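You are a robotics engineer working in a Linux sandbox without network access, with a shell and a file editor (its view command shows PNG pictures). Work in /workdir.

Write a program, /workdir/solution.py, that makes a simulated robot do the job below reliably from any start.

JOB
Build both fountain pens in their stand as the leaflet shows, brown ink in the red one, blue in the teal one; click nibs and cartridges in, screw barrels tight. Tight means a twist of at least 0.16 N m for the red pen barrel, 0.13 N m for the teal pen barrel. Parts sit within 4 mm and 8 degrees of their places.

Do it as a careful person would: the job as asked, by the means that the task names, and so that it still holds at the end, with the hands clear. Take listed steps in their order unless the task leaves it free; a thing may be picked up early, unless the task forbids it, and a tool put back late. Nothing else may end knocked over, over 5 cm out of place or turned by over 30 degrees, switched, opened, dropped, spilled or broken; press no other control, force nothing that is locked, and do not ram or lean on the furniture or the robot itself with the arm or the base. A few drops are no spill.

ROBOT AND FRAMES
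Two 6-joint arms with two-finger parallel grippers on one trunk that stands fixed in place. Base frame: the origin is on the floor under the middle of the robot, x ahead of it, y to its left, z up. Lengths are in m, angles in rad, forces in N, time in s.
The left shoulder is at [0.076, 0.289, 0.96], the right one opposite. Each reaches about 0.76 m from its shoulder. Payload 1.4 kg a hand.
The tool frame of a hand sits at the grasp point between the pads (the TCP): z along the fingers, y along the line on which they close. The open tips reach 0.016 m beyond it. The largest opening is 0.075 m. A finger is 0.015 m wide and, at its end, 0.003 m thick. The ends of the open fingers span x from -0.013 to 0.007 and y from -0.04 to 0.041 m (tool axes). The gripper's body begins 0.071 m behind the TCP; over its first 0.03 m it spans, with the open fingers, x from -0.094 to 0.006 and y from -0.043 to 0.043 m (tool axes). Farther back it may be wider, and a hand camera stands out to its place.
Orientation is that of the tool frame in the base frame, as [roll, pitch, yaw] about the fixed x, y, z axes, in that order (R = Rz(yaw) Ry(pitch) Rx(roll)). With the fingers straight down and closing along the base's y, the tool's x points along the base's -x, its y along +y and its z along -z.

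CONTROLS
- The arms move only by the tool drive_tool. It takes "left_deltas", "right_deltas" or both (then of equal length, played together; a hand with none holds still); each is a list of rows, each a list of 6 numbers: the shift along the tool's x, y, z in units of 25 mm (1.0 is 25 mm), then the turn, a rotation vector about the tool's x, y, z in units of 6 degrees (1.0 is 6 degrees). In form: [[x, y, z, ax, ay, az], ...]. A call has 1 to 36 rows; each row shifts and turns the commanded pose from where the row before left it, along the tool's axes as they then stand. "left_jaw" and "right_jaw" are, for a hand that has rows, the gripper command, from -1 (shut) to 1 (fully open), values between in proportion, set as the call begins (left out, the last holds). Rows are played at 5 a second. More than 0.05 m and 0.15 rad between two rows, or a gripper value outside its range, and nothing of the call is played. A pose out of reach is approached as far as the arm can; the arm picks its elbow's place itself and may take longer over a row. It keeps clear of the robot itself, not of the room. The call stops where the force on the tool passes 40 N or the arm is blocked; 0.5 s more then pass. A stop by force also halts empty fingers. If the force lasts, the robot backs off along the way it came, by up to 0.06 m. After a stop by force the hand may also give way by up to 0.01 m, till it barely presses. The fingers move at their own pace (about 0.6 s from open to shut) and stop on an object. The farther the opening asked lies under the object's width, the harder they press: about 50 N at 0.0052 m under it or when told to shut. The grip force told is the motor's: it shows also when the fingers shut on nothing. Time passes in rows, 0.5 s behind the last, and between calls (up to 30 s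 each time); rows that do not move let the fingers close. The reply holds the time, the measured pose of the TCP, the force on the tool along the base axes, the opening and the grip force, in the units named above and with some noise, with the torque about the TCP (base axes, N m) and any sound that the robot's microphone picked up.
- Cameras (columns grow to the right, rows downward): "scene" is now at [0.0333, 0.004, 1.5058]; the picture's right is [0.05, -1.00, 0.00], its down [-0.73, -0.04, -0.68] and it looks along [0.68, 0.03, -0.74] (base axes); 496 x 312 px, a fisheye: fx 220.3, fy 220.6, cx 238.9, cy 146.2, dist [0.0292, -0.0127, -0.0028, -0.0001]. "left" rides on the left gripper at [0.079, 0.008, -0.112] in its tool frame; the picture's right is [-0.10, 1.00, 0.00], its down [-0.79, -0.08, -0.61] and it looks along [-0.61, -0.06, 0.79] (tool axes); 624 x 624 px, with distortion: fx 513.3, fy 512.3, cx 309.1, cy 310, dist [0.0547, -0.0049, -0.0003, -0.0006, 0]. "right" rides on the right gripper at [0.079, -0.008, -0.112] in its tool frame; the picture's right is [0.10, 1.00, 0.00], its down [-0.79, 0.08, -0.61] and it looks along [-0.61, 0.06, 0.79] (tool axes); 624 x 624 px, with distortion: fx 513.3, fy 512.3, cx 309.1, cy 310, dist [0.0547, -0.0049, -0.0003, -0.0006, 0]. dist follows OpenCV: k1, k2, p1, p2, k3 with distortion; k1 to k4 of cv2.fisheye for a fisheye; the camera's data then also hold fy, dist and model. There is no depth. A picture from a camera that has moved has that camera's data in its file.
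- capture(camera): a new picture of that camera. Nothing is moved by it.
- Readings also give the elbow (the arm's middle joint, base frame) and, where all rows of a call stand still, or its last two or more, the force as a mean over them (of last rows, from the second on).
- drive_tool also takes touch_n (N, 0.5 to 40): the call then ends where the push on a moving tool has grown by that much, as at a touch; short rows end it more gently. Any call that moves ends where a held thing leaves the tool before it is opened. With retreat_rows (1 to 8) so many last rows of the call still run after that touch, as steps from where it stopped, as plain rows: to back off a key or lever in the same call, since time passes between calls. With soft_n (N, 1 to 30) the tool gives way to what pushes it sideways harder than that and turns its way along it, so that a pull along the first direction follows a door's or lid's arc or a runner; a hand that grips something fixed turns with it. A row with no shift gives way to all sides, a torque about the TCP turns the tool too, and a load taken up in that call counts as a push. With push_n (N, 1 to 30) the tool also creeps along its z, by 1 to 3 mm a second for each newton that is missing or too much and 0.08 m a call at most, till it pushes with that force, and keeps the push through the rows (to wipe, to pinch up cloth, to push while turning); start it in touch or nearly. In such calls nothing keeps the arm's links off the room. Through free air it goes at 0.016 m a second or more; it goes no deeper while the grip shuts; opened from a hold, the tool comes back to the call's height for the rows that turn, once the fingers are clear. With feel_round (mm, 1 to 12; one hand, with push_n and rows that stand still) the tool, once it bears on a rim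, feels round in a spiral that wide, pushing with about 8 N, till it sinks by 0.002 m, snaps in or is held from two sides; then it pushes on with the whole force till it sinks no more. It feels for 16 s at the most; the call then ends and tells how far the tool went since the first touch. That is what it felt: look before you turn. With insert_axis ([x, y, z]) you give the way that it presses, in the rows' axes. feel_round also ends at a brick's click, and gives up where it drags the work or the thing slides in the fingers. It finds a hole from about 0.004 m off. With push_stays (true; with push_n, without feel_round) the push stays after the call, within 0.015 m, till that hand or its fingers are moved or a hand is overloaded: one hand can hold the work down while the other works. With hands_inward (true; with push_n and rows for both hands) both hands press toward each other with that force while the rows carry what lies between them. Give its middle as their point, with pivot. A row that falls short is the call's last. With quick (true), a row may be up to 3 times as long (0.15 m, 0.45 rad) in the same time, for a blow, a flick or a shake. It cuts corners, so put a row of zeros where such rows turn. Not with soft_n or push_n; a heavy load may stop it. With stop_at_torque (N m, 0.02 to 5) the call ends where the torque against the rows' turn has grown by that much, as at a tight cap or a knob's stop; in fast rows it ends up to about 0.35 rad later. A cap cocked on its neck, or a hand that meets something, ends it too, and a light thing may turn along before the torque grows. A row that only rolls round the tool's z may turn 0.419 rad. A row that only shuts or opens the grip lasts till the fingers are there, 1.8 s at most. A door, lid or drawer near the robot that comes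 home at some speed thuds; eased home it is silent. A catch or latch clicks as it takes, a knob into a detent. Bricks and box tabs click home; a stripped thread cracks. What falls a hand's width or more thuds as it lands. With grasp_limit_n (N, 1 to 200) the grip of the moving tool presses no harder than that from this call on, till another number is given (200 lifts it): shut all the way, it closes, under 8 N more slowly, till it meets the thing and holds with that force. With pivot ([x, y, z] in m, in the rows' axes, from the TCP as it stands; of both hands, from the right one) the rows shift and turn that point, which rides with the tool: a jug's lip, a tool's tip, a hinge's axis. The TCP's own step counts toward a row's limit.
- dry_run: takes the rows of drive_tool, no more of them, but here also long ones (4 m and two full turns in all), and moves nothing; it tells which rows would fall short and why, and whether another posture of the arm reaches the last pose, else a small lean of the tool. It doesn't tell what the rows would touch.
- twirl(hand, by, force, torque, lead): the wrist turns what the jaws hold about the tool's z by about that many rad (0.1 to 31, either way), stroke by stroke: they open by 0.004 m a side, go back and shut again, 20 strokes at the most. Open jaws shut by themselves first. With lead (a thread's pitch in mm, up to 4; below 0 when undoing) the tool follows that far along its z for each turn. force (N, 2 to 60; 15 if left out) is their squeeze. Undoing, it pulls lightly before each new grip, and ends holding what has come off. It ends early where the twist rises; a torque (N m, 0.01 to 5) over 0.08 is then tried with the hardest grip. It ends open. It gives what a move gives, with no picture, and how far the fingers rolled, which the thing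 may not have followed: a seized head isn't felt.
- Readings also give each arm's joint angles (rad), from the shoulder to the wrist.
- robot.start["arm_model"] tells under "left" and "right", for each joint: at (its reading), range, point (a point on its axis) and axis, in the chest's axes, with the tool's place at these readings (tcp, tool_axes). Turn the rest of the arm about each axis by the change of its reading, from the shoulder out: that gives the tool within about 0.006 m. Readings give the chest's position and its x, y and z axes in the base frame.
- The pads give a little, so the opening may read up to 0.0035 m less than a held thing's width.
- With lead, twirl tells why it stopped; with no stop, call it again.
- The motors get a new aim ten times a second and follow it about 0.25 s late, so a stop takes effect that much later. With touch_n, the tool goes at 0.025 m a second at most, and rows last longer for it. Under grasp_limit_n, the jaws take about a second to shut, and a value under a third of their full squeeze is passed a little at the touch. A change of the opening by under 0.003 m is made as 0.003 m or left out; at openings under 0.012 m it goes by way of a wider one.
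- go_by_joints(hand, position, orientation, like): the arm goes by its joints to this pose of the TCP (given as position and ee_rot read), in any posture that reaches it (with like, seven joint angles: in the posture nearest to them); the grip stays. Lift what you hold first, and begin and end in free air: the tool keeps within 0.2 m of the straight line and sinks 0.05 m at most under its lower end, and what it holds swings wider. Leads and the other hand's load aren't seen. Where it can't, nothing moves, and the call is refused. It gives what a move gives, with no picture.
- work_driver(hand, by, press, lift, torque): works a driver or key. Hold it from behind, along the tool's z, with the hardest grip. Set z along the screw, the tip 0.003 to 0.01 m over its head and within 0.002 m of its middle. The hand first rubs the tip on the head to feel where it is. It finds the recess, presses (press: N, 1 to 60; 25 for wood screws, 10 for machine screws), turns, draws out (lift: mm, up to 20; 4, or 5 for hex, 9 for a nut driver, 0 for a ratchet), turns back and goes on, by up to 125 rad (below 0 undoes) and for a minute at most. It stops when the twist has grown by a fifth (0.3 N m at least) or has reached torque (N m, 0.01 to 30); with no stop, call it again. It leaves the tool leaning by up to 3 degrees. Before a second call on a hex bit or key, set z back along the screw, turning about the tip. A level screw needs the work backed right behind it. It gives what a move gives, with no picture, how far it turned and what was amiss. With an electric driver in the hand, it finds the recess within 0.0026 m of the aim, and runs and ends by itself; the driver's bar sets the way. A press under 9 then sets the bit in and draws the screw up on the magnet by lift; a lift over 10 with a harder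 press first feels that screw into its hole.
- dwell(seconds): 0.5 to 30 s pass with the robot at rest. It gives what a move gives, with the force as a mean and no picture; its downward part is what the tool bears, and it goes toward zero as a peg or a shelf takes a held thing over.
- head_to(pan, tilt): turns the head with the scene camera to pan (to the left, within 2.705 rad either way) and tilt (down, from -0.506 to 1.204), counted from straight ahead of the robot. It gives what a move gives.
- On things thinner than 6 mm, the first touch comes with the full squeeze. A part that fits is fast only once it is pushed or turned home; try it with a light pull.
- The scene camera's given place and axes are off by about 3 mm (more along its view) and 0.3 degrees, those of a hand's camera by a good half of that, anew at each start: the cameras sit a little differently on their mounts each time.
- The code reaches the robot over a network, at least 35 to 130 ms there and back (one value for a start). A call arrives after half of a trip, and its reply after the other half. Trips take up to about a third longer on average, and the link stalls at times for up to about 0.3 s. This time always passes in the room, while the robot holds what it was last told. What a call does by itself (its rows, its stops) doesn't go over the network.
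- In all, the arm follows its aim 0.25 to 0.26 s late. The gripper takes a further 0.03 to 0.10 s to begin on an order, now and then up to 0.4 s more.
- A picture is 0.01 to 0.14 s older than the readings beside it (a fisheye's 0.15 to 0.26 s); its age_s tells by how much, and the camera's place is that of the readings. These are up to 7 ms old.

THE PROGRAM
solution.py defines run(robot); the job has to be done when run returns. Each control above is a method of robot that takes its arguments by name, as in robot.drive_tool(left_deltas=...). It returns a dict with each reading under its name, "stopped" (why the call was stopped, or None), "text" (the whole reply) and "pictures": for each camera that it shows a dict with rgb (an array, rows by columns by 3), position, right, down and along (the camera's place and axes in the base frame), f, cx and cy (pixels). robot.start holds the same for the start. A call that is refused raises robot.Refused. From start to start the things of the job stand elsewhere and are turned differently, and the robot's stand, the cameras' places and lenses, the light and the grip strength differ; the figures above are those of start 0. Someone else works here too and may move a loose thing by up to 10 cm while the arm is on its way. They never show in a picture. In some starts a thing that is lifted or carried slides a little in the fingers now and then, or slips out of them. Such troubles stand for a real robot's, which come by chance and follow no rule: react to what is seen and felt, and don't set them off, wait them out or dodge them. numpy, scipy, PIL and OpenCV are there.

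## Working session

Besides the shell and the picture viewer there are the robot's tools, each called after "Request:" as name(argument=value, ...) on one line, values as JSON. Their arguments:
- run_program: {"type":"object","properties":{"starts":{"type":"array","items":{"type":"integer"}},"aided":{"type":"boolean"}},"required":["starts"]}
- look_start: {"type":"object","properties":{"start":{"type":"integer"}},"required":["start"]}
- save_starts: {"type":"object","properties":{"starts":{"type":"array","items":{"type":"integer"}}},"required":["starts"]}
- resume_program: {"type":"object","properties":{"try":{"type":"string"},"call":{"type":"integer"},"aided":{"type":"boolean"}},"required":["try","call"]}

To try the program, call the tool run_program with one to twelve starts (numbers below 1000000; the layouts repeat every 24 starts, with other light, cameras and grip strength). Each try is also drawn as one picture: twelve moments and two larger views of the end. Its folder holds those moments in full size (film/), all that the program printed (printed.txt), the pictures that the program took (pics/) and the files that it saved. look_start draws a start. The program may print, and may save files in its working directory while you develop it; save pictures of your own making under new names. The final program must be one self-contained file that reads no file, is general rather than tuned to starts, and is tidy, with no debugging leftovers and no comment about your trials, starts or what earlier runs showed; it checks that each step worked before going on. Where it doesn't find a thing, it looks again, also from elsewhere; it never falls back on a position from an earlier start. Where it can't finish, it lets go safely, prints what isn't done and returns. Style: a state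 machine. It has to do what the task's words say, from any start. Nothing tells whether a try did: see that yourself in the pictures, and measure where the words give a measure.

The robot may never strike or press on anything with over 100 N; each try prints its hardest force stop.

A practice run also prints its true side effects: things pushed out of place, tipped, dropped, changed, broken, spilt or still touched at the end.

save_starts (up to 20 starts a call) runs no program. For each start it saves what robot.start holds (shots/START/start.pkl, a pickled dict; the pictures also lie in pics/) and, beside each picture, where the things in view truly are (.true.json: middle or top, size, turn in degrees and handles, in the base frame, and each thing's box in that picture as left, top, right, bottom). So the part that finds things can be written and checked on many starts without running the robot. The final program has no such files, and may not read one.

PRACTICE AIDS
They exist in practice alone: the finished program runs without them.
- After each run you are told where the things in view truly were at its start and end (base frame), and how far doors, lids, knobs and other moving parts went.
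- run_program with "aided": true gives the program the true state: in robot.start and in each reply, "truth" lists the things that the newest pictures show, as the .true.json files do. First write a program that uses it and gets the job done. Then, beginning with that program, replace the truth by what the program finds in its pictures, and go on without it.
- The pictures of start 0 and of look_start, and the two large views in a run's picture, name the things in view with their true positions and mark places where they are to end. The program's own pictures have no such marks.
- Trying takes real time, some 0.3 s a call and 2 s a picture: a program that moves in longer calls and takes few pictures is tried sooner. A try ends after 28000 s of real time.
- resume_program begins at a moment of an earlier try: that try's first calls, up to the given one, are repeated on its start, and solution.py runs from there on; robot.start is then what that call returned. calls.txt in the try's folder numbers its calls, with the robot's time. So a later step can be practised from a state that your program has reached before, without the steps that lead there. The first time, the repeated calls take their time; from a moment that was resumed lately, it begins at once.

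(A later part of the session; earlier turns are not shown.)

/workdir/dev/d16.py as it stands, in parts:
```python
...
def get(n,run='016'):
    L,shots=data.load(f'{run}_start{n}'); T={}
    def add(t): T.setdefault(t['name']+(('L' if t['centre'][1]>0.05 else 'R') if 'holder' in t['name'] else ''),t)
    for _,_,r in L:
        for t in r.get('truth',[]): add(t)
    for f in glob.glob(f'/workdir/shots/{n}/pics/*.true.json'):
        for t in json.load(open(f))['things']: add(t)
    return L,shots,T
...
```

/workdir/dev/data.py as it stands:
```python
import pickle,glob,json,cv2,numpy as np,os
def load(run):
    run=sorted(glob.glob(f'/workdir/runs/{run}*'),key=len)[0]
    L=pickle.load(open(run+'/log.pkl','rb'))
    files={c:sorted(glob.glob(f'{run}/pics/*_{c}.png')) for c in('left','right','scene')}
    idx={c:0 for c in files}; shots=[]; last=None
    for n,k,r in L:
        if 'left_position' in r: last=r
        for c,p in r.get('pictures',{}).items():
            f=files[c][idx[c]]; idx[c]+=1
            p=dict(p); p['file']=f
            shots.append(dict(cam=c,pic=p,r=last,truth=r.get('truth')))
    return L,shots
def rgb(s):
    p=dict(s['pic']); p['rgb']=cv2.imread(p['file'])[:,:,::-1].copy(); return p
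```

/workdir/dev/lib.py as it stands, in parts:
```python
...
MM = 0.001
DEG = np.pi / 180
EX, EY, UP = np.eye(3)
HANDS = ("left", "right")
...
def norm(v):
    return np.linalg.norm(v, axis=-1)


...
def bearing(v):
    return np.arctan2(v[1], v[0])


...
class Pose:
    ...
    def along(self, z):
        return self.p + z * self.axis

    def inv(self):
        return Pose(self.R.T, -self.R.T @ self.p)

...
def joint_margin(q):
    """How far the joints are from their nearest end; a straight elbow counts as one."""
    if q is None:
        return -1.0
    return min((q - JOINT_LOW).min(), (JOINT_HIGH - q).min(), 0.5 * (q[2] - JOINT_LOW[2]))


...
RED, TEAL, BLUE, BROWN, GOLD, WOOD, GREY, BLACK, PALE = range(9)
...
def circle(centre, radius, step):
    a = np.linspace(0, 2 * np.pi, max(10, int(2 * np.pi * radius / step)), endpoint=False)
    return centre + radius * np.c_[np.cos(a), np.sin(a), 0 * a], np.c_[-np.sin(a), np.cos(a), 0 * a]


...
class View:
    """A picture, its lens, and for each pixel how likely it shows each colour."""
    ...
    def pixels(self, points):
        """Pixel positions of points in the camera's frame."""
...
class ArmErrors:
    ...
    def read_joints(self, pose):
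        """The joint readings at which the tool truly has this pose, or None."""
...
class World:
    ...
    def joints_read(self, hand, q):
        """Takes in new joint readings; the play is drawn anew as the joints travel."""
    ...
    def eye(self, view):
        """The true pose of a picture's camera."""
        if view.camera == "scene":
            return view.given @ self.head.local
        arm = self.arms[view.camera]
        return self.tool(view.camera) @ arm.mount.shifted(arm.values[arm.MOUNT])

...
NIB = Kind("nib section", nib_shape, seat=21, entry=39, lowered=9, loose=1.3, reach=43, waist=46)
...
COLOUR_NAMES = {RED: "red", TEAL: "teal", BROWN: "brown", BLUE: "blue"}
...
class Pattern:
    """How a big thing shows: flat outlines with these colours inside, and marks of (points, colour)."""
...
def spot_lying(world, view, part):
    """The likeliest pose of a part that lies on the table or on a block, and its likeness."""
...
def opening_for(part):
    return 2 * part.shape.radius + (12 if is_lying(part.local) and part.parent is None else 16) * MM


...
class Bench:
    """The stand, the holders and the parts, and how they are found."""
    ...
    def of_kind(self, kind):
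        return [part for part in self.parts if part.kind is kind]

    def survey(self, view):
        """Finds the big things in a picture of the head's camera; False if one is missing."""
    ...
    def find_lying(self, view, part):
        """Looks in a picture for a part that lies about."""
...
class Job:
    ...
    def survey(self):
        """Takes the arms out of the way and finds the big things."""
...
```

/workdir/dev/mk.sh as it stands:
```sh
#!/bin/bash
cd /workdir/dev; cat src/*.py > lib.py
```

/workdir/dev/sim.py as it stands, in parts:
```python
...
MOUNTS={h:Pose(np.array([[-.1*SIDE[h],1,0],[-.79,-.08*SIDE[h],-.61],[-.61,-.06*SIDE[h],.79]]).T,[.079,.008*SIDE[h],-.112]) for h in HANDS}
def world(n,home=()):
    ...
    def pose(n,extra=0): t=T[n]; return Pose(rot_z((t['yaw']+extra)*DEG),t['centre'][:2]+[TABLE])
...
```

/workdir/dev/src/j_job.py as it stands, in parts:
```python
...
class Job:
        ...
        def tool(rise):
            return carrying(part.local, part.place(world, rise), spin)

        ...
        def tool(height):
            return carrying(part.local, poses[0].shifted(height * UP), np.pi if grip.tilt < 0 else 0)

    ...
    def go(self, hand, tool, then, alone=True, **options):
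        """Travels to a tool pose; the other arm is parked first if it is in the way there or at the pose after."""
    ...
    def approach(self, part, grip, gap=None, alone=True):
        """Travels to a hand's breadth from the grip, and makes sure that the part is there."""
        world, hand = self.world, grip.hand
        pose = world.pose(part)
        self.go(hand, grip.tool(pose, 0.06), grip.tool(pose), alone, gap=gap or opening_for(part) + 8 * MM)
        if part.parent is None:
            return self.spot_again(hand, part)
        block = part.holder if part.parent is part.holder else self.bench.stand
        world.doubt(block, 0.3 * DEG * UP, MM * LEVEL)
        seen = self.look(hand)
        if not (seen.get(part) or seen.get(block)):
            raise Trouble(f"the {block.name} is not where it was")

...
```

```bash
cd /workdir/dev; python3 - <<'E'
p='src/j_job.py'; s=open(p).read()
s=s.replace('''        self.go(hand, grip.tool(pose, 0.06), grip.tool(pose), alone, gap=gap or opening_for(part) + 8 * MM)''','''        back = 0.06 if joint_margin(world.arms[hand].read_joints(grip.tool(pose, 0.06))) > 0.05 else 0.04
        self.go(hand, grip.tool(pose, back), grip.tool(pose), alone, gap=gap or opening_for(part) + 8 * MM)''')
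open(p,'w').write(s)
E
./mk.sh; cat d16.py; cat > t2.py <<'E'
from sim import *
import d16,time
for n in range(12):
    views,L,T=d16.get(n)[:3] if 0 else (None,None,None)
E
python3 - <<'E'
import d16
r=d16.get(0); print(type(r),[type(x) for x in r]); print(r[0].keys() if hasattr(r[0],'keys') else r[0]); print(r[1] if not hasattr(r[1],'keys') else r[1].keys())
E
```

```text
import cv2,glob,json,pickle
from lib import *
import data
np.set_printoptions(precision=3,suppress=True,linewidth=170)
def get(n,run='016'):
    L,shots=data.load(f'{run}_start{n}'); T={}
    def add(t): T.setdefault(t['name']+(('L' if t['centre'][1]>0.05 else 'R') if 'holder' in t['name'] else ''),t)
    for _,_,r in L:
        for t in r.get('truth',[]): add(t)
    for f in glob.glob(f'/workdir/shots/{n}/pics/*.true.json'):
        for t in json.load(open(f))['things']: add(t)
    return L,shots,T
def tpose(t,extra=0): return Pose(rot_z((t['yaw']+extra)*DEG),t['centre'][:2]+[TABLE])
<class 'tuple'> [<class 'list'>, <class 'list'>, <class 'dict'>]
[('start', {}, {'stopped': None, 'text': 't: 0.0\nleft_position: [0.3245, 0.0911, 0.966]\nleft_ee_rot: [3.134, 0.017, 3.131]\nleft_ft_force: [-0.8, 0.1, -0.9]\nleft_torque: [0.03, 0.02, 0.02]\nleft_finger_gap: 0.0749\nleft_grasp_force: 0.0\nleft_joint angles: [0.604, 0.382, 0.0, 1.422, 1.328, 1.587, 0.593]\nleft_elbow: [0.157, 0.2329, 1.2051]\nright_position: [0.3469, -0.19, 0.9656]\nright_ee_rot: [3.128, 0.012, -3.131]\nright_ft_force: [0.8, 0.3, -0.1]\nright_torque: [0.02, -0.01, 0.03]\nright_finger_gap: 0.0749\nright_grasp_force: 0.0\nright_joint angles: [0.318, 0.281, 0.0, 1.559, 1.286, 1.56, 0.307]\nright_elbow: [0.149, -0.2711, 1.214]\nchest position: [-0.0002, 0.0001, 0.9601]\nchest axes: [[1.0, 0.0, 0.0], [0.0, 1.0, 0.0], [0.0, 0.0, 1.0]]\nhead pan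, tilt: [0.051, 0.826]', 't': 0.0, 'left_position': [0.3245, 0.0911, 0.966], 'left_ee_rot': [3.134, 0.017, 3.131], 'left_ft_force': [-0.8, 0.1, -0.9], 'left_torque': [0.03, 0.02, 0.02], 'left_finger_gap': 0.0749, 'left_grasp_force': 0.0, 'left_joint angles': [0.604, 0.382, 0.0, 1.422, 1.328, 1.587, 0.593], 'left_elbow': [0.157, 0.2329, 1.2051], 'right_position': [0.3469, -0.19, 0.9656], 'right_ee_rot': [3.128, 0.012, -3.131], 'right_ft_force': [0.8, 0.3, -0.1], 'right_torque': [0.02, -0.01, 0.03], 'right_finger_gap': 0.0749, 'right_grasp_force': 0.0, 'right_joint angles': [0.318, 0.281, 0.0, 1.559, 1.286, 1.56, 0.307], 'right_elbow': [0.149, -0.2711, 1.214], 'chest position': [-0.0002, 0.0001, 0.9601], 'chest axes': [[1.0, 0.0, 0.0], [0.0, 1.0, 0.0], [0.0, 0.0, 1.0]], 'head pan, tilt': [0.051, 0.826], 'truth': [{'name': 'pen stand', 'centre': [0.574, 0.016, 0.756], 'size': [0.16, 0.075, 0.032], 'yaw': -91.0, 'tilt': 0, 'foot_top_z': [0.74, 0.772]}, {'name': 'teal desk pen cap', 'centre': [0.527, -0.167, 0.794], 'size': [0.016, 0.016, 0.06], 'yaw': -11.0, 'tilt': 0, 'foot_top_z': [0.764, 0.824]}, {'name': 'red nib section', 'centre': [0.477, -0.022, 0.748], 'size': [0.016, 0.016, 0.062], 'yaw': -153.0, 'tilt': 90, 'foot_top_z': [0.738, 0.757]}, {'name': 'brown ink cartridge', 'centre': [0.478, -0.157, 0.793], 'size': [0.007, 0.007, 0.038], 'yaw': -11.0, 'tilt': 0, 'foot_top_z': [0.774, 0.812]}, {'name': 'teal nib section', 'centre': [0.395, 0.001, 0.748], 'size': [0.016, 0.016, 0.062], 'yaw': 10.0, 'tilt': 90, 'foot_top_z': [0.74, 0.756]}, {'name': 'blue ink cartridge', 'centre': [0.427, 0.225, 0.793], 'size': [0.007, 0.007, 0.038], 'yaw': -23.0, 'tilt': 0, 'foot_top_z': [0.774, 0.812]}, {'name': 'teal pen barrel', 'centre': [0.576, -0.176, 0.823], 'size': [0.016, 0.016,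 0.074], 'yaw': -11.0, 'tilt': 0, 'foot_top_z': [0.786, 0.86]}, {'name': 'pen part holder', 'centre': [0.502, -0.162, 0.772], 'size': [0.19, 0.06, 0.065], 'yaw': -11.0, 'tilt': 0, 'foot_top_z': [0.74, 0.805]}, {'name': 'pen part holder', 'centre': [0.45, 0.215, 0.772], 'size': [0.19, 0.06, 0.065], 'yaw': -23.0, 'tilt': 0, 'foot_top_z': [0.74, 0.805]}, {'name': 'pen leaflet', 'centre': [0.724, 0.05, 0.873], 'size': [0.42, 0.193, 0.265], 'yaw': -90.0, 'tilt': 0, 'foot_top_z': [0.74, 1.005]}], 'pictures': {'scene': {'position': array([0.033, 0.004, 1.506]), 'right': array([ 0.05 , -0.999,  0.   ]), 'down': array([-0.734, -0.037, -0.678]), 'along': array([ 0.677,  0.034, -0.735]), 'f': 220.3, 'cx': 238.9, 'cy': 146.2, 'fy': 220.6, 'dist': array([ 0.029, -0.013, -0.003, -0.   ]), 'model': 'fisheye', 'age_s': 0.243}, 'right': {'position': array([ 0.266, -0.201,  1.076]), 'right': array([-0.109,  0.994,  0.015]), 'down': array([0.779, 0.076, 0.622]), 'along': array([ 0.617,  0.079, -0.783]), 'f': 513.3, 'cx': 309.1, 'cy': 310.0, 'fy': 512.3, 'dist': array([ 0.055, -0.005, -0.   , -0.001,  0.   ]), 'model': 'radial', 'age_s': 0.042}, 'left': {'position': array([0.244, 0.099, 1.078]), 'right': array([0.107, 0.994, 0.011]), 'down': array([ 0.776, -0.09 ,  0.624]), 'along': array([ 0.622, -0.059, -0.781]), 'f': 513.3, 'cx': 309.1, 'cy': 310.0, 'fy': 512.3, 'dist': array([ 0.055, -0.005, -0.   , -0.001,  0.   ]), 'model': 'radial', 'age_s': 0.048}}, 'arm_model': {'left': {'at': [0.60336, 0.38153, 0.0, 1.42175, 1.32872, 1.58668, 0.59359], 'range': [[-2.58309, 3.01942], [-1.53589, 2.05949], [0.0, 0.0], [0.03491, 3.05433], [-1.53589, 1.53589], [0.03491, 3.10669], [-2.05949, 2.05949]], 'point': [[0.06, 0.3, -0.0409], [0.0765, 0.2886, 0.0], [0.0765, 0.2886, 0.0], [0.1574, 0.2329, 0.245],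 [0.3651, 0.0897, 0.247], [0.3982, 0.0669, 0.1734], [0.3663, 0.0896, 0.1377]], 'axis': [[0.0, 0.0, -1.0], [0.5674, 0.8234, 0.0], [0.0, 0.0, 0.0], [0.5674, 0.8234, 0.0], [0.5674, 0.8234, 0.0], [0.8234, -0.5674, 0.0097], [-0.017, -0.0075, 0.9998]], 'slides': [False, False, False, False, False, False, False], 'tcp': [0.3245, 0.091, 0.006], 'tool_axes': [[-0.9998, 0.0097, -0.0169], [0.0096, 0.9999, 0.0077], [0.017, 0.0075, -0.9998]]}, 'right': {'at': [0.31765, 0.28082, 0.0, 1.55893, 1.28631, 1.56032, 0.30648], 'range': [[-2.58309, 3.01942], [-1.53589, 2.05949], [0.0, 0.0], [0.03491, 3.05433], [-1.53589, 1.53589], [0.03491, 3.10669], [-2.05949, 2.05949]], 'point': [[0.06, -0.3, -0.0409], [0.079, -0.2937, 0.0], [0.079, -0.2937, 0.0], [0.1485, -0.2709, 0.2537], [0.388, -0.1921, 0.2464], [0.4266, -0.1794, 0.173], [0.3895, -0.1912, 0.1371]], 'axis': [[0.0, 0.0, 1.0], [-0.3124, 0.95, 0.0], [0.0, 0.0, 0.0], [-0.3124, 0.95, 0.0], [-0.3124, 0.95, 0.0], [-0.9498, -0.3124, -0.0155], [0.0115, 0.0148, -0.9998]], 'slides': [False, False, False, False, False, False, False], 'tcp': [0.347, -0.1898, 0.0056], 'tool_axes': [[-0.9999, -0.0112, -0.0116], [-0.0114, 0.9998, 0.0147], [0.0115, 0.0148, -0.9998]]}}}), ('drive_tool', {'left_deltas': [[0.00480898869074764, 0.0012703303941757893, -0.1502983785186407, 0.2300493187525729, -0.12576625641372718, 0.07281334485175774], [-0.1934698028950188, 0.5351564589755131, -0.10690801735776301, 0.06740468748135969, -0.046100394707836355, 0.0027905258447059305], [-0.17030181419113166, 0.537766960048674, -0.0905646183511033, 0.039681866991905894, -0.035583605154849846, -0.00522064975825627], [-0.1471604704868179, 0.5392376129094911, -0.08977713392835263, 0.03718441267037109, -0.03912839251362976, -0.004950666885377462], [-0.12417386726929935, 0.5396938535836027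, -0.08896005116490358, 0.03447445826633257, -0.042529229314946675, -0.004666232403690853], [-0.10138824901445576, 0.5391524132594933, -0.08811539278234193, 0.03155955295211911, -0.04577494635627317, -0.004367355847337954], [-0.07884860594896459, 0.5376322002126788, -0.08724514584939946, 0.028447798060826035, -0.04885474914237665, -0.004054047794134371], [-0.05659856836513377, 0.5351542159853773, -0.08635125699690605, 0.025147829132099547, -0.05175824431128722, -0.003726319864925224], [-0.034680306246037684, 0.5317414663131448, -0.08543562777029834, 0.02166879671569208, -0.05447546522024759, -0.0033841847228470996], [-0.013134434466262057, 0.5274188671251578, -0.08450011013030778, 0.01802034597143572, -0.05699689663378835, -0.003027656072507687], [0.00800007618624754, 0.522213145958409, -0.08354650211241932, 0.014212595106900426, -0.05931349845789204, -0.002656748659110495], [0.028685981941978245, 0.5161527391381793, -0.08257654365507072, 0.010256112696799345, -0.061416728466061256, -0.0022714782674797193], [0.04888784273144875, 0.5092676850885147, -0.08159191260607379, 0.006161893930459602, -0.06329856396508184, -0.0018718617210153753], [0.06857209243393836, 0.5015895141460802, -0.0805942209168542, 0.0019413358363123414, -0.0649515223504278, -0.0014579168805721498], [0.08770710253303005, 0.4931511352594442, -0.07958501103328519, -0.0023937884653890047, -0.06636868050352605, -0.001029662643259083], [0.10626323904106894, 0.4839867199631154, -0.07856575249136633, -0.006831356428276142, -0.06754369298531114, -0.0005871189411646481], [0.12421291257717293, 0.4741315840217075, -0.07753783872625153, -0.011358923608377149, -0.06847080898308688, -0.0001303067399991944], [0.14153062150688678, 0.46362206714395837, -0.07650258410175415, -0.015963751997887504, -0.06914488797011877, 0.00034075196233705627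], [0.15819298807428162, 0.452495411170295, -0.07546122116763421, -0.02063283910482446, -0.06956141404019316, 0.0008260341372584593], [0.17417878748080984, 0.44078963713876984, -0.07441489815134705, -0.02535294771723255, -0.06971650888189111, 0.0013255157270824919], [0.18946896988875972, 0.42854342163567427, -0.07336467669010194, -0.03011063628918557, -0.06960694336024935, 0.0018391716466921492], [0.2040466753497605, 0.4157959728359151, -0.0723115298090482, -0.03489228988412609, -0.06923014767640909, 0.0023669757852758464], [0.21789724168239433, 0.4025869066364862, -0.07125634015053173, -0.03968415160977238, -0.06858422007871669, 0.002908901008138363], [0.23100820534592392, 0.3889561232830241, -0.07019989845882257, -0.044472354477617985, -0.06766793410173315, 0.003464919158603561], [0.2433692953790545, 0.37494368488482976, -0.06914290232429732, -0.049242953618785515, -0.0664807443128464, 0.004035001059967888], [0.25497242049580704, 0.3605896942079845, -0.06808595519057992, -0.05398195878720636, -0.06502279054913808, 0.004619116517558971], [0.2658116494517082, 0.3459341751288414, -0.06702956562713247, -0.058675367080113665, -0.06329490063042288, 0.005217234320841998], [0.27588318481501783, 0.33101695512218976, -0.06597414686964509, -0.06330919580520732, -0.0612985915376427, 0.005829322245643714], [0.28518533029876947, 0.31587755014871766, -0.06492001662984581, -0.06786951542338414, -0.05903606904888507, 0.006455347056372197], [0.0, 0.0, 0.0, 0.0, 0.0, 0.0]]}, {'stopped': None, 'text': "t: 6.8\nleft_position: [0.2697, 0.4203, 1.002]\nleft_ee_rot: [3.133, 0.176, -3.14]\nleft_ft_force: [5.0, 1.1, 2.4]\nleft_torque: [0.03, 0.1, 0.11]\nleft_finger_gap: 0.0749\nleft_grasp_force: 0.1\nleft_joint angles: [-0.489, -0.112, 0.0, 1.827, 1.265, 1.497, -0.48]\nleft_elbow: [0.052, 0.2961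, 1.2221]\nright_position: [0.3471, -0.19, 0.9656]\nright_ee_rot: [3.126, 0.012, -3.131]\nright_ft_force: [-0.6, -0.7, 0.2]\nright_torque: [-0.02, -0.03, 0.01]\nright_finger_gap: 0.0749\nright_grasp_force: 0.0\nright_joint angles: [0.318, 0.281, 0.0, 1.559, 1.286, 1.56, 0.307]\nright_elbow: [0.149, -0.2711, 1.214]\nleft joints allow a turn about the tool's z of: [1.571, -2.793]\nchest position: [-0.0002, 0.0001, 0.9601]\nchest axes: [[1.0, 0.0, 0.0], [0.0, 1.0, 0.0], [0.0, 0.0, 1.0]]\nhead pan, tilt: [0.051, 0.826]", 't': 6.8, 'left_position': [0.2697, 0.4203, 1.002], 'left_ee_rot': [3.133, 0.176, -3.14], 'left_ft_force': [5.0, 1.1, 2.4], 'left_torque': [0.03, 0.1, 0.11], 'left_finger_gap': 0.0749, 'left_grasp_force': 0.1, 'left_joint angles': [-0.489, -0.112, 0.0, 1.827, 1.265, 1.497, -0.48], 'left_elbow': [0.052, 0.2961, 1.2221], 'right_position': [0.3471, -0.19, 0.9656], 'right_ee_rot': [3.126, 0.012, -3.131], 'right_ft_force': [-0.6, -0.7, 0.2], 'right_torque': [-0.02, -0.03, 0.01], 'right_finger_gap': 0.0749, 'right_grasp_force': 0.0, 'right_joint angles': [0.318, 0.281, 0.0, 1.559, 1.286, 1.56, 0.307], 'right_elbow': [0.149, -0.2711, 1.214], "left joints allow a turn about the tool's z of": [1.571, -2.793], 'chest position': [-0.0002, 0.0001, 0.9601], 'chest axes': [[1.0, 0.0, 0.0], [0.0, 1.0, 0.0], [0.0, 0.0, 1.0]], 'head pan, tilt': [0.051, 0.826], 'truth': [{'name': 'pen stand', 'centre': [0.574, 0.016, 0.756], 'size': [0.16, 0.075, 0.032], 'yaw': -91.0, 'tilt': 0, 'foot_top_z': [0.74, 0.772]}, {'name': 'teal desk pen cap', 'centre': [0.527, -0.167, 0.794], 'size': [0.016, 0.016, 0.06], 'yaw': -11.0, 'tilt': 0, 'foot_top_z': [0.764, 0.824]}, {'name': 'red nib section', 'centre': [0.477, -0.022, 0.748], 'size': [0.016, 0.016, 0.062], 'yaw': -153.0, 'tilt': 90, 'foot_top_z':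 [0.738, 0.757]}, {'name': 'brown ink cartridge', 'centre': [0.478, -0.157, 0.793], 'size': [0.007, 0.007, 0.038], 'yaw': -11.0, 'tilt': 0, 'foot_top_z': [0.774, 0.812]}, {'name': 'teal nib section', 'centre': [0.395, 0.001, 0.748], 'size': [0.016, 0.016, 0.062], 'yaw': 10.0, 'tilt': 90, 'foot_top_z': [0.74, 0.756]}, {'name': 'blue ink cartridge', 'centre': [0.427, 0.225, 0.793], 'size': [0.007, 0.007, 0.038], 'yaw': -23.0, 'tilt': 0, 'foot_top_z': [0.774, 0.812]}, {'name': 'teal pen barrel', 'centre': [0.576, -0.176, 0.823], 'size': [0.016, 0.016, 0.074], 'yaw': -11.0, 'tilt': 0, 'foot_top_z': [0.786, 0.86]}, {'name': 'pen part holder', 'centre': [0.502, -0.162, 0.772], 'size': [0.19, 0.06, 0.065], 'yaw': -11.0, 'tilt': 0, 'foot_top_z': [0.74, 0.805]}, {'name': 'pen part holder', 'centre': [0.45, 0.215, 0.772], 'size': [0.19, 0.06, 0.065], 'yaw': -23.0, 'tilt': 0, 'foot_top_z': [0.74, 0.805]}], 'pictures': {}}), ('drive_tool', {'right_deltas': [[0.0001583937595062146, 0.006231632344135818, -0.11859198635829404, -0.20026408221356332, -0.18745259824802887, -0.07834925158108344], [-0.02876456235412883, -0.5187956801676186, -0.12491694289853417, -0.05635142641166169, -0.0870112202508592, -0.003434473534200943], [-0.00776884575586223, -0.5151609318518835, -0.1116891664348385, -0.029713049008617588, -0.06897875828789138, 0.00508078431363722], [0.012404277860451618, -0.5099822156261358, -0.11052526546183827, -0.024968979859002708, -0.07172502829590627, 0.004693213875938793], [0.03214988768309057, -0.5039937412811568, -0.1093550874232152, -0.02006382025063424, -0.07420701931173485, 0.004285650694432843], [0.05143412392445201, -0.4972237921447542, -0.10818022351124501, -0.015011005439480238, -0.07641645114332454, 0.003858115138275275], [0.07022489107964658, -0.4897020991046175,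 -0.10700218241808557, -0.009824373890950379, -0.07834569408824155, 0.003410629390407868], [0.08849192099344538, -0.4814597335209314, -0.10582238680123535, -0.004518136669413315, -0.07998778811072327, 0.0029432174455868445], [0.10620682953653482, -0.47252899737327714, -0.10464216998922193, 0.000893154075848125, -0.08133646060274394, 0.002455905108235498], [0.12334316677051538, -0.46294331101853436, -0.10346277293513229, 0.006394637463326286, -0.08238614268679477, 0.0019487199901272864], [0.13987646050394043, -0.452737098941447, -0.10228534142567636, 0.01197117700387531, -0.08313198402076, 0.0014216915078791715], [0.15578425316316258, -0.4419456738834948, -0.10111092355232998, 0.01760739442852141, -0.08356986606850543, 0.0008748508802734615], [0.17104613192448603, -0.43060511973784577, -0.09994046745141816, 0.023287704149021475, -0.08369641380273321, 0.00030823112541200485], [0.1856437520762877, -0.41875217359975236, -0.098...
< truncated lines 14-16 >
...sp_force: 0.2\nright_joint angles: [-0.49, -0.113, 0.0, 1.833, 1.269, 1.489, -0.48]\nright_elbow: [0.0511, -0.2952, 1.2221]\nleft joints allow a turn about the tool's z of: [1.222, -3.142]\nchest position: [-0.0002, 0.0001, 0.9601]\nchest axes: [[1.0, 0.0, 0.0], [0.0, 1.0, 0.0], [0.0, 0.0, 1.0]]\nhead pan, tilt: [0.0, 0.998]", 't': 15.8, 'left_position': [0.2688, 0.3601, 1.0291], 'left_ee_rot': [-3.134, 0.208, 2.534], 'left_ft_force': [0.3, 0.3, -3.7], 'left_torque': [0.1, -0.07, 0.06], 'left_finger_gap': 0.0749, 'left_grasp_force': 0.0, 'left_joint angles': [-0.253, -0.199, 0.0, 1.787, 1.421, 1.41, -0.852], 'left_elbow': [0.0289, 0.2919, 1.2189], 'right_position': [0.2682, -0.4185, 1.0007], 'right_ee_rot': [-3.141, 0.173, 3.138], 'right_ft_force': [3.8, -1.6, 2.9], 'right_torque': [0.01, 0.13, -0.06], 'right_finger_gap':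 0.0749, 'right_grasp_force': 0.2, 'right_joint angles': [-0.49, -0.113, 0.0, 1.833, 1.269, 1.489, -0.48], 'right_elbow': [0.0511, -0.2952, 1.2221], "left joints allow a turn about the tool's z of": [1.222, -3.142], 'chest position': [-0.0002, 0.0001, 0.9601], 'chest axes': [[1.0, 0.0, 0.0], [0.0, 1.0, 0.0], [0.0, 0.0, 1.0]], 'head pan, tilt': [0.0, 0.998], 'truth': [{'name': 'pen stand', 'centre': [0.574, 0.016, 0.756], 'size': [0.16, 0.075, 0.032], 'yaw': -91.0, 'tilt': 0, 'foot_top_z': [0.74, 0.772]}, {'name': 'teal desk pen cap', 'centre': [0.527, -0.167, 0.794], 'size': [0.016, 0.016, 0.06], 'yaw': -11.0, 'tilt': 0, 'foot_top_z': [0.764, 0.824]}, {'name': 'red nib section', 'centre': [0.477, -0.022, 0.748], 'size': [0.016, 0.016, 0.062], 'yaw': -153.0, 'tilt': 90, 'foot_top_z': [0.738, 0.757]}, {'name': 'brown ink cartridge', 'centre': [0.478, -0.157, 0.793], 'size': [0.007, 0.007, 0.038], 'yaw': -11.0, 'tilt': 0, 'foot_top_z': [0.774, 0.812]}, {'name': 'red pen barrel', 'centre': [0.519, 0.186, 0.823], 'size': [0.016, 0.016, 0.074], 'yaw': -23.0, 'tilt': 0, 'foot_top_z': [0.786, 0.86]}, {'name': 'teal nib section', 'centre': [0.395, 0.001, 0.748], 'size': [0.016, 0.016, 0.062], 'yaw': 10.0, 'tilt': 90, 'foot_top_z': [0.74, 0.756]}, {'name': 'blue ink cartridge', 'centre': [0.427, 0.225, 0.793], 'size': [0.007, 0.007, 0.038], 'yaw': -23.0, 'tilt': 0, 'foot_top_z': [0.774, 0.812]}, {'name': 'teal pen barrel', 'centre': [0.576, -0.176, 0.823], 'size': [0.016, 0.016, 0.074], 'yaw': -11.0, 'tilt': 0, 'foot_top_z': [0.786, 0.86]}, {'name': 'pen part holder', 'centre': [0.45, 0.215, 0.772], 'size': [0.19, 0.06, 0.065], 'yaw': -23.0, 'tilt': 0, 'foot_top_z': [0.74, 0.805]}, {'name': 'pen part holder', 'centre': [0.502, -0.162, 0.772], 'size': [0.19, 0.06, 0.065], 'yaw': -11.0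, 'tilt': 0, 'foot_top_z': [0.74, 0.805]}], 'pictures': {}}, 'truth': [{'name': 'pen stand', 'centre': [0.574, 0.016, 0.756], 'size': [0.16, 0.075, 0.032], 'yaw': -91.0, 'tilt': 0, 'foot_top_z': [0.74, 0.772]}, {'name': 'red desk pen cap', 'centre': [0.473, 0.205, 0.794], 'size': [0.016, 0.016, 0.06], 'yaw': -23.0, 'tilt': 0, 'foot_top_z': [0.764, 0.824]}, {'name': 'teal desk pen cap', 'centre': [0.527, -0.167, 0.794], 'size': [0.016, 0.016, 0.06], 'yaw': -11.0, 'tilt': 0, 'foot_top_z': [0.764, 0.824]}, {'name': 'red nib section', 'centre': [0.477, -0.022, 0.748], 'size': [0.016, 0.016, 0.062], 'yaw': -153.0, 'tilt': 90, 'foot_top_z': [0.738, 0.757]}, {'name': 'brown ink cartridge', 'centre': [0.478, -0.157, 0.793], 'size': [0.007, 0.007, 0.038], 'yaw': -11.0, 'tilt': 0, 'foot_top_z': [0.774, 0.812]}, {'name': 'red pen barrel', 'centre': [0.519, 0.186, 0.823], 'size': [0.016, 0.016, 0.074], 'yaw': -23.0, 'tilt': 0, 'foot_top_z': [0.786, 0.86]}, {'name': 'teal nib section', 'centre': [0.395, 0.001, 0.748], 'size': [0.016, 0.016, 0.062], 'yaw': 10.0, 'tilt': 90, 'foot_top_z': [0.74, 0.756]}, {'name': 'blue ink cartridge', 'centre': [0.427, 0.225, 0.793], 'size': [0.007, 0.007, 0.038], 'yaw': -23.0, 'tilt': 0, 'foot_top_z': [0.774, 0.812]}, {'name': 'teal pen barrel', 'centre': [0.576, -0.176, 0.823], 'size': [0.016, 0.016, 0.074], 'yaw': -11.0, 'tilt': 0, 'foot_top_z': [0.786, 0.86]}, {'name': 'pen part holder', 'centre': [0.45, 0.215, 0.772], 'size': [0.19, 0.06, 0.065], 'yaw': -23.0, 'tilt': 0, 'foot_top_z': [0.74, 0.805]}, {'name': 'pen part holder', 'centre': [0.502, -0.162, 0.772], 'size': [0.19, 0.06, 0.065], 'yaw': -11.0, 'tilt': 0, 'foot_top_z': [0.74, 0.805]}]}, {'cam': 'right', 'pic': {'position': array([ 0.191, -0.426,  1.122]), 'right': array([-0.648,  0.761, -0.028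]), 'down': array([0.473, 0.432, 0.768]), 'along': array([ 0.597,  0.484, -0.64 ]), 'f': 513.3, 'cx': 309.1, 'cy': 310.0, 'fy': 512.3, 'dist': array([ 0.055, -0.005, -0.   , -0.001,  0.   ]), 'model': 'radial', 'age_s': 0.021, 'file': '/workdir/runs/016_start0/pics/011_right.png'}, 'r': {'stopped': None, 'text': "t: 18.5\nleft_position: [0.2686, 0.36, 1.0295]\nleft_ee_rot: [-3.135, 0.208, 2.529]\nleft_ft_force: [-0.5, 1.2, -3.9]\nleft_torque: [0.1, -0.01, 0.09]\nleft_finger_gap: 0.0749\nleft_grasp_force: 0.1\nleft_joint angles: [-0.253, -0.199, 0.0, 1.787, 1.422, 1.408, -0.855]\nleft_elbow: [0.0289, 0.2919, 1.2189]\nright_position: [0.271, -0.3617, 1.0307]\nright_ee_rot: [-3.133, 0.218, -2.532]\nright_ft_force: [0.6, -1.0, -3.2]\nright_torque: [-0.09, -0.08, -0.08]\nright_finger_gap: 0.0749\nright_grasp_force: 0.1\nright_joint angles: [-0.257, -0.204, 0.0, 1.785, 1.41, 1.41, -0.853]\nright_elbow: [0.0278, -0.2909, 1.2189]\nright joints allow a turn about the tool's z of: [3.142, -1.222]\nchest position: [-0.0002, 0.0001, 0.9601]\nchest axes: [[1.0, 0.0, 0.0], [0.0, 1.0, 0.0], [0.0, 0.0, 1.0]]\nhead pan, tilt: [0.0, 0.998]", 't': 18.5, 'left_position': [0.2686, 0.36, 1.0295], 'left_ee_rot': [-3.135, 0.208, 2.529], 'left_ft_force': [-0.5, 1.2, -3.9], 'left_torque': [0.1, -0.01, 0.09], 'left_finger_gap': 0.0749, 'left_grasp_force': 0.1, 'left_joint angles': [-0.253, -0.199, 0.0, 1.787, 1.422, 1.408, -0.855], 'left_elbow': [0.0289, 0.2919, 1.2189], 'right_position': [0.271, -0.3617, 1.0307], 'right_ee_rot': [-3.133, 0.218, -2.532], 'right_ft_force': [0.6, -1.0, -3.2], 'right_torque': [-0.09, -0.08, -0.08], 'right_finger_gap': 0.0749, 'right_grasp_force': 0.1, 'right_joint angles': [-0.257, -0.204, 0.0, 1.785, 1.41, 1.41, -0.853], 'right_elbow': [0.0278, -0.2909, 1.2189], "right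 joints allow a turn about the tool's z of": [3.142, -1.222], 'chest position': [-0.0002, 0.0001, 0.9601], 'chest axes': [[1.0, 0.0, 0.0], [0.0, 1.0, 0.0], [0.0, 0.0, 1.0]], 'head pan, tilt': [0.0, 0.998], 'truth': [{'name': 'pen stand', 'centre': [0.574, 0.016, 0.756], 'size': [0.16, 0.075, 0.032], 'yaw': -91.0, 'tilt': 0, 'foot_top_z': [0.74, 0.772]}, {'name': 'red desk pen cap', 'centre': [0.473, 0.205, 0.794], 'size': [0.016, 0.016, 0.06], 'yaw': -23.0, 'tilt': 0, 'foot_top_z': [0.764, 0.824]}, {'name': 'teal desk pen cap', 'centre': [0.527, -0.167, 0.794], 'size': [0.016, 0.016, 0.06], 'yaw': -11.0, 'tilt': 0, 'foot_top_z': [0.764, 0.824]}, {'name': 'red nib section', 'centre': [0.477, -0.022, 0.748], 'size': [0.016, 0.016, 0.062], 'yaw': -153.0, 'tilt': 90, 'foot_top_z': [0.738, 0.757]}, {'name': 'brown ink cartridge', 'centre': [0.478, -0.157, 0.793], 'size': [0.007, 0.007, 0.038], 'yaw': -11.0, 'tilt': 0, 'foot_top_z': [0.774, 0.812]}, {'name': 'red pen barrel', 'centre': [0.519, 0.186, 0.823], 'size': [0.016, 0.016, 0.074], 'yaw': -23.0, 'tilt': 0, 'foot_top_z': [0.786, 0.86]}, {'name': 'teal nib section', 'centre': [0.395, 0.001, 0.748], 'size': [0.016, 0.016, 0.062], 'yaw': 10.0, 'tilt': 90, 'foot_top_z': [0.74, 0.756]}, {'name': 'blue ink cartridge', 'centre': [0.427, 0.225, 0.793], 'size': [0.007, 0.007, 0.038], 'yaw': -23.0, 'tilt': 0, 'foot_top_z': [0.774, 0.812]}, {'name': 'teal pen barrel', 'centre': [0.576, -0.176, 0.823], 'size': [0.016, 0.016, 0.074], 'yaw': -11.0, 'tilt': 0, 'foot_top_z': [0.786, 0.86]}, {'name': 'pen part holder', 'centre': [0.45, 0.215, 0.772], 'size': [0.19, 0.06, 0.065], 'yaw': -23.0, 'tilt': 0, 'foot_top_z': [0.74, 0.805]}, {'name': 'pen part holder', 'centre': [0.502, -0.162, 0.772], 'size': [0.19, 0.06, 0.065], 'yaw': -11.0, 'tilt':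 0, 'foot_top_z': [0.74, 0.805]}], 'pictures': {}}, 'truth': [{'name': 'pen stand', 'centre': [0.574, 0.016, 0.756], 'size': [0.16, 0.075, 0.032], 'yaw': -91.0, 'tilt': 0, 'foot_top_z': [0.74, 0.772]}, {'name': 'red desk pen cap', 'centre': [0.473, 0.205, 0.794], 'size': [0.016, 0.016, 0.06], 'yaw': -23.0, 'tilt': 0, 'foot_top_z': [0.764, 0.824]}, {'name': 'teal desk pen cap', 'centre': [0.527, -0.167, 0.794], 'size': [0.016, 0.016, 0.06], 'yaw': -11.0, 'tilt': 0, 'foot_top_z': [0.764, 0.824]}, {'name': 'red nib section', 'centre': [0.477, -0.022, 0.748], 'size': [0.016, 0.016, 0.062], 'yaw': -153.0, 'tilt': 90, 'foot_top_z': [0.738, 0.757]}, {'name': 'brown ink cartridge', 'centre': [0.478, -0.157, 0.793], 'size': [0.007, 0.007, 0.038], 'yaw': -11.0, 'tilt': 0, 'foot_top_z': [0.774, 0.812]}, {'name': 'red pen barrel', 'centre': [0.519, 0.186, 0.823], 'size': [0.016, 0.016, 0.074], 'yaw': -23.0, 'tilt': 0, 'foot_top_z': [0.786, 0.86]}, {'name': 'teal nib section', 'centre': [0.395, 0.001, 0.748], 'size': [0.016, 0.016, 0.062], 'yaw': 10.0, 'tilt': 90, 'foot_top_z': [0.74, 0.756]}, {'name': 'blue ink cartridge', 'centre': [0.427, 0.225, 0.793], 'size': [0.007, 0.007, 0.038], 'yaw': -23.0, 'tilt': 0, 'foot_top_z': [0.774, 0.812]}, {'name': 'teal pen barrel', 'centre': [0.576, -0.176, 0.823], 'size': [0.016, 0.016, 0.074], 'yaw': -11.0, 'tilt': 0, 'foot_top_z': [0.786, 0.86]}, {'name': 'pen part holder', 'centre': [0.45, 0.215, 0.772], 'size': [0.19, 0.06, 0.065], 'yaw': -23.0, 'tilt': 0, 'foot_top_z': [0.74, 0.805]}, {'name': 'pen part holder', 'centre': [0.502, -0.162, 0.772], 'size': [0.19, 0.06, 0.065], 'yaw': -11.0, 'tilt': 0, 'foot_top_z': [0.74, 0.805]}]}, {'cam': 'scene', 'pic': {'position': array([0.012, 0.015, 1.483]), 'right': array([ 0.247, -0.969,  0.   ]), 'down':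 array([-0.885, -0.225, -0.408]), 'along': array([ 0.396,  0.101, -0.913]), 'f': 220.3, 'cx': 238.9, 'cy': 146.2, 'fy': 220.6, 'dist': array([ 0.029, -0.013, -0.003, -0.   ]), 'model': 'fisheye', 'age_s': 0.237, 'file': '/workdir/runs/016_start0/pics/013_scene.png'}, 'r': {'stopped': None, 'text': 't: 19.9\nleft_position: [0.2683, 0.36, 1.0296]\nleft_ee_rot: [-3.136, 0.208, 2.529]\nleft_ft_force: [-0.1, 1.7, -4.4]\nleft_torque: [0.09, -0.06, 0.11]\nleft_finger_gap: 0.0749\nleft_grasp_force: 0.0\nleft_joint angles: [-0.253, -0.199, 0.0, 1.785, 1.422, 1.408, -0.855]\nleft_elbow: [0.0289, 0.2919, 1.2189]\nright_position: [0.2718, -0.361, 1.031]\nright_ee_rot: [-3.131, 0.22, -2.525]\nright_ft_force: [0.1, 0.1, -3.4]\nright_torque: [-0.08, -0.1, -0.08]\nright_finger_gap: 0.0749\nright_grasp_force: 0.1\nright_joint angles: [-0.253, -0.204, 0.0, 1.785, 1.41, 1.41, -0.855]\nright_elbow: [0.027, -0.2921, 1.218]\nchest position: [-0.0002, 0.0001, 0.9601]\nchest axes: [[1.0, 0.0, 0.0], [0.0, 1.0, 0.0], [0.0, 0.0, 1.0]]\nhead pan, tilt: [0.25, 1.15]', 't': 19.9, 'left_position': [0.2683, 0.36, 1.0296], 'left_ee_rot': [-3.136, 0.208, 2.529], 'left_ft_force': [-0.1, 1.7, -4.4], 'left_torque': [0.09, -0.06, 0.11], 'left_finger_gap': 0.0749, 'left_grasp_force': 0.0, 'left_joint angles': [-0.253, -0.199, 0.0, 1.785, 1.422, 1.408, -0.855], 'left_elbow': [0.0289, 0.2919, 1.2189], 'right_position': [0.2718, -0.361, 1.031], 'right_ee_rot': [-3.131, 0.22, -2.525], 'right_ft_force': [0.1, 0.1, -3.4], 'right_torque': [-0.08, -0.1, -0.08], 'right_finger_gap': 0.0749, 'right_grasp_force': 0.1, 'right_joint angles': [-0.253, -0.204, 0.0, 1.785, 1.41, 1.41, -0.855], 'right_elbow': [0.027, -0.2921, 1.218], 'chest position': [-0.0002, 0.0001, 0.9601], 'chest axes': [[1.0, 0.0, 0.0], [0.0, 1.0, 0.0],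 [0.0, 0.0, 1.0]], 'head pan, tilt': [0.25, 1.15], 'truth': [{'name': 'pen stand', 'centre': [0.574, 0.016, 0.756], 'size': [0.16, 0.075, 0.032], 'yaw': -91.0, 'tilt': 0, 'foot_top_z': [0.74, 0.772]}, {'name': 'red desk pen cap', 'centre': [0.473, 0.205, 0.794], 'size': [0.016, 0.016, 0.06], 'yaw': -23.0, 'tilt': 0, 'foot_top_z': [0.764, 0.824]}, {'name': 'teal desk pen cap', 'centre': [0.527, -0.167, 0.794], 'size': [0.016, 0.016, 0.06], 'yaw': -11.0, 'tilt': 0, 'foot_top_z': [0.764, 0.824]}, {'name': 'red nib section', 'centre': [0.477, -0.022, 0.748], 'size': [0.016, 0.016, 0.062], 'yaw': -153.0, 'tilt': 90, 'foot_top_z': [0.738, 0.757]}, {'name': 'brown ink cartridge', 'centre': [0.478, -0.157, 0.793], 'size': [0.007, 0.007, 0.038], 'yaw': -11.0, 'tilt': 0, 'foot_top_z': [0.774, 0.812]}, {'name': 'red pen barrel', 'centre': [0.519, 0.186, 0.823], 'size': [0.016, 0.016, 0.074], 'yaw': -23.0, 'tilt': 0, 'foot_top_z': [0.786, 0.86]}, {'name': 'teal nib section', 'centre': [0.395, 0.001, 0.748], 'size': [0.016, 0.016, 0.062], 'yaw': 10.0, 'tilt': 90, 'foot_top_z': [0.74, 0.756]}, {'name': 'blue ink cartridge', 'centre': [0.427, 0.225, 0.793], 'size': [0.007, 0.007, 0.038], 'yaw': -23.0, 'tilt': 0, 'foot_top_z': [0.774, 0.812]}, {'name': 'teal pen barrel', 'centre': [0.576, -0.176, 0.823], 'size': [0.016, 0.016, 0.074], 'yaw': -11.0, 'tilt': 0, 'foot_top_z': [0.786, 0.86]}, {'name': 'pen part holder', 'centre': [0.45, 0.215, 0.772], 'size': [0.19, 0.06, 0.065], 'yaw': -23.0, 'tilt': 0, 'foot_top_z': [0.74, 0.805]}, {'name': 'pen part holder', 'centre': [0.502, -0.162, 0.772], 'size': [0.19, 0.06, 0.065], 'yaw': -11.0, 'tilt': 0, 'foot_top_z': [0.74, 0.805]}], 'pictures': {}}, 'truth': [{'name': 'pen stand', 'centre': [0.574, 0.016, 0.756], 'size': [0.16, 0.075, 0.032], 'yaw':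 -91.0, 'tilt': 0, 'foot_top_z': [0.74, 0.772]}, {'name': 'red desk pen cap', 'centre': [0.473, 0.205, 0.794], 'size': [0.016, 0.016, 0.06], 'yaw': -23.0, 'tilt': 0, 'foot_top_z': [0.764, 0.824]}, {'name': 'teal desk pen cap', 'centre': [0.527, -0.167, 0.794], 'size': [0.016, 0.016, 0.06], 'yaw': -11.0, 'tilt': 0, 'foot_top_z': [0.764, 0.824]}, {'name': 'red nib section', 'centre': [0.477, -0.022, 0.748], 'size': [0.016, 0.016, 0.062], 'yaw': -153.0, 'tilt': 90, 'foot_top_z': [0.738, 0.757]}, {'name': 'brown ink cartridge', 'centre': [0.478, -0.157, 0.793], 'size': [0.007, 0.007, 0.038], 'yaw': -11.0, 'tilt': 0, 'foot_top_z': [0.774, 0.812]}, {'name': 'red pen barrel', 'centre': [0.519, 0.186, 0.823], 'size': [0.016, 0.016, 0.074], 'yaw': -23.0, 'tilt': 0, 'foot_top_z': [0.786, 0.86]}, {'name': 'teal nib section', 'centre': [0.395, 0.001, 0.748], 'size': [0.016, 0.016, 0.062], 'yaw': 10.0, 'tilt': 90, 'foot_top_z': [0.74, 0.756]}, {'name': 'blue ink cartridge', 'centre': [0.427, 0.225, 0.793], 'size': [0.007, 0.007, 0.038], 'yaw': -23.0, 'tilt': 0, 'foot_top_z': [0.774, 0.812]}, {'name': 'teal pen barrel', 'centre': [0.576, -0.176, 0.823], 'size': [0.016, 0.016, 0.074], 'yaw': -11.0, 'tilt': 0, 'foot_top_z': [0.786, 0.86]}, {'name': 'pen part holder', 'centre': [0.45, 0.215, 0.772], 'size': [0.19, 0.06, 0.065], 'yaw': -23.0, 'tilt': 0, 'foot_top_z': [0.74, 0.805]}, {'name': 'pen part holder', 'centre': [0.502, -0.162, 0.772], 'size': [0.19, 0.06, 0.065], 'yaw': -11.0, 'tilt': 0, 'foot_top_z': [0.74, 0.805]}]}]
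```

```bash
cd /workdir/dev
cat > t2.py <<'E'
from sim import *
import d16,time
def mkview(s):
    p=dict(s['pic']); p['rgb']=cv2.imread(p['file'])[:,:,::-1]; return View(s['cam'],p)
for n in range(12):
    L,shots,T=d16.get(n)
    for s in [s for s in shots if s['cam']=='scene' and 'file' in s['pic'] and '000_' not in s['pic']['file']][-2:]:
        w=World(MOUNTS)
        for h in HANDS: w.joints_read(h,np.delete(s['r'][h+'_joint angles'],2))
        b=Bench(w); v=mkview(s); t=time.time()
        sc=[]; osp=Pattern.spot
        def spot(self,*a):
            r=osp(self,*a); sc.append(r[0]); return r
        Pattern.spot=spot; ok=b.survey(v); Pattern.spot=osp
        o='%d %s %s'%(n,s['pic']['file'][-13:-10],np.round(sc,2))
        if not ok: print(o,'FAILED'); continue
        def tn(p): return {'cap':'%s desk pen cap','nib section':'%s nib section','cartridge':'%s ink cartridge','barrel':'%s pen barrel'}[p.kind.name]%COLOUR_NAMES[p.colour]
        o+=' st %.0f %.0f'%(norm((w.pose(b.stand).p-T['pen stand']['centre'])[:2])/MM,(bearing(w.pose(b.stand).R[:,0])/DEG-T['pen stand']['yaw'])%360-180)
        o+=' parts '+' '.join('%.0f'%(norm((w.pose(p).p-T[tn(p)]['centre'])[:2])/MM) if tn(p) in T else '?' for p in b.parts if p.holder)
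        for p in b.of_kind(NIB):
            scr,_=spot_lying(w,v,p); f=b.find_lying(v,p); tt=T.get(tn(p))
            o+=' | %.2f'%scr
            if f and tt: o+=' %.0f mm %.0f deg'%(norm((w.pose(p).along(.031)-tt['centre'])[:2])/MM,(bearing(w.pose(p).axis)/DEG-tt['yaw']-(180 if p.colour==TEAL else 90)+180)%360-180)
        print(o,'%.1fs'%(time.time()-t))
E
export OMP_NUM_THREADS=1; python3 t2.py 2>&1 | cut -c1-200
```

```text
0 006 [0.87 1.48 0.89 0.72] st 6 0 parts 58 13 156 13 48 13 | 0.60 7 mm -2 deg | 0.58 10 mm 5 deg 0.6s
0 013 [0.86 1.52 0.88 0.7 ] st 7 0 parts 58 12 156 12 48 12 | 0.51 6 mm 3 deg | 0.58 9 mm 0 deg 0.7s
1 005 [0.94 1.57 0.89 0.75] st 8 1 parts 58 9 157 8 44 8 | 0.53 7 mm 3 deg | 0.52 12 mm 1 deg 0.7s
1 012 [0.93 1.62 0.89 0.77] st 9 0 parts 26 10 28 9 24 10 | 0.57 8 mm -2 deg | 0.58 14 mm 1 deg 0.7s
2 005 [0.9  1.64 0.81 0.77] st 1 0 parts 59 427 159 11 424 10 | 0.49 6 mm -178 deg | 0.49 4 mm -2 deg 0.6s
2 012 [0.91 1.64 0.83 0.79] st 2 0 parts 58 427 441 60 433 464 | 0.45 5 mm -178 deg | 0.42 4 mm 3 deg 0.7s
3 006 [0.91 1.73 0.82 0.81] st 7 1 parts 380 397 11 390 388 2 | 0.48 7 mm 2 deg | 0.44 8 mm 5 deg 0.5s
3 013 [0.91 1.76 0.88 0.83] st 7 -0 parts 12 396 12 51 385 152 | 0.47 8 mm 2 deg | 0.47 6 mm 0 deg 0.6s
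4 006 [0.94 1.62 0.87 0.82] st 8 -1 parts 5 4 7 5 4 4 | 0.46 12 mm -177 deg | 0.52 9 mm 2 deg 0.6s
4 013 [0.94 1.63 0.82 0.81] st 6 -0 parts 6 50 8 51 5 151 | 0.46 12 mm 178 deg | 0.50 6 mm 2 deg 0.7s
5 005 [0.92 1.63 0.86 0.76] st 4 0 parts 55 9 154 8 48 9 | 0.42 8 mm 9 deg | 0.49 9 mm 8 deg 0.7s
5 012 [0.93 1.57 0.87 0.79] st 7 -0 parts 55 426 427 9 424 487 | 0.40 10 mm 4 deg | 0.46 9 mm -2 deg 0.8s
6 006 [0.92 1.73 0.88 0.83] st 8 1 parts 56 448 155 7 426 6 | 0.45 13 mm 1 deg | 0.55 9 mm -1 deg 0.6s
6 013 [0.92 1.62 0.89 0.8 ] st 9 0 parts 14 14 15 14 13 14 | 0.40 14 mm 1 deg | 0.51 9 mm -1 deg 0.7s
7 005 [0.93 1.41 0.9  0.81] st 2 1 parts 9 4 9 4 9 3 | 0.58 3 mm 179 deg | 0.49 9 mm 0 deg 0.6s
7 012 [0.91 1.53 0.89 0.84] st 4 1 parts 10 376 9 5 363 4 | 0.52 4 mm 179 deg | 0.46 7 mm 0 deg 0.6s
8 005 [0.93 1.58 0.89 0.88] st 6 0 parts 5 6 6 6 4 6 | 0.47 13 mm -178 deg | 0.49 4 mm 0 deg 0.5s
8 012 [0.9  1.62 0.92 0.87] st 4 0 parts 7 8 9 8 6 9 | 0.44 8 mm 177 deg | 0.45 3 mm 0 deg 0.6s
9 005 [0.9  1.66 0.94 0.74] st 10 -0 parts 50 3 149 3 53 3 | 0.49 6 mm -180 deg | 0.51 8 mm 5 deg 0.6s
9 012 [0.93 1.66 0.92 0.8 ] st 8 -0 parts 53 2 152 2 50 2 | 0.50 6 mm -180 deg | 0.45 9 mm 0 deg 0.7s
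10 005 [0.91 1.49 0.86 0.85] st 5 0 parts 14 12 14 12 15 12 | 0.44 3 mm -176 deg | 0.47 6 mm 3 deg 0.6s
10 012 [0.93 1.48 0.86 0.84] st 5 1 parts 8 11 8 12 8 13 | 0.49 2 mm 179 deg | 0.44 5 mm -2 deg 0.6s
11 005 [0.88 1.51 0.84 0.56] st 11 0 parts 9 11 9 11 9 11 | 0.58 12 mm -178 deg | 0.47 13 mm -1 deg 0.7s
11 012 [0.88 1.51 0.85 0.53] st 11 -0 parts 12 13 12 14 12 14 | 0.57 11 mm -178 deg | 0.56 14 mm -1 deg 0.7s
```

```bash
cd /workdir/dev; cat > t3.py <<'E'
from sim import *
import d16,time
def mkview(s):
    p=dict(s['pic']); p['rgb']=cv2.imread(p['file'])[:,:,::-1]; return View(s['cam'],p)
ims=[]
for n in (0,2,3,5):
    L,shots,T=d16.get(n)
    s=[s for s in shots if s['cam']=='scene' and 'file' in s['pic'] and '000_' not in s['pic']['file']][-2]
    w=World(MOUNTS)
    for h in HANDS: w.joints_read(h,np.delete(s['r'][h+'_joint angles'],2))
    b=Bench(w); v=mkview(s); b.survey(v); eye=w.eye(v)
    for ho in b.holders:
        P=w.pose(ho); c=v.pixels(eye.inv()@(P.p+.05*UP)); x0,y0=int(c[0])-30,int(c[1])-35
        crop=lambda a:cv2.resize(a[y0:y0+70,x0:x0+60],None,fx=4,fy=4,interpolation=cv2.INTER_NEAREST)
        im=crop(np.clip(v.image[:,:,::-1],0,255).astype(np.uint8)).copy()
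        lk=crop((255*np.dstack([v.likely[BLUE]+v.likely[BROWN]*.5,v.likely[TEAL]+v.likely[BROWN]*.5,v.likely[RED]+v.likely[BROWN]*.5])).clip(0,255).astype(np.uint8)).copy()
        for p in b.parts:
            if p.parent is ho:
                for z in(.025,p.shape.length):
                    u=(v.pixels(eye.inv()@w.pose(p).along(z))-[x0,y0]+.5)*4
                    for a in(im,lk): cv2.circle(a,tuple(u.round().astype(int)),2,(255,255,255),-1)
        ims.append(np.vstack([im,lk]))
cv2.imwrite('m.png',np.hstack(ims))
E
export OMP_NUM_THREADS=1; python3 t3.py 2>&1 | cut -c1-200
```

```text
(no output)
```

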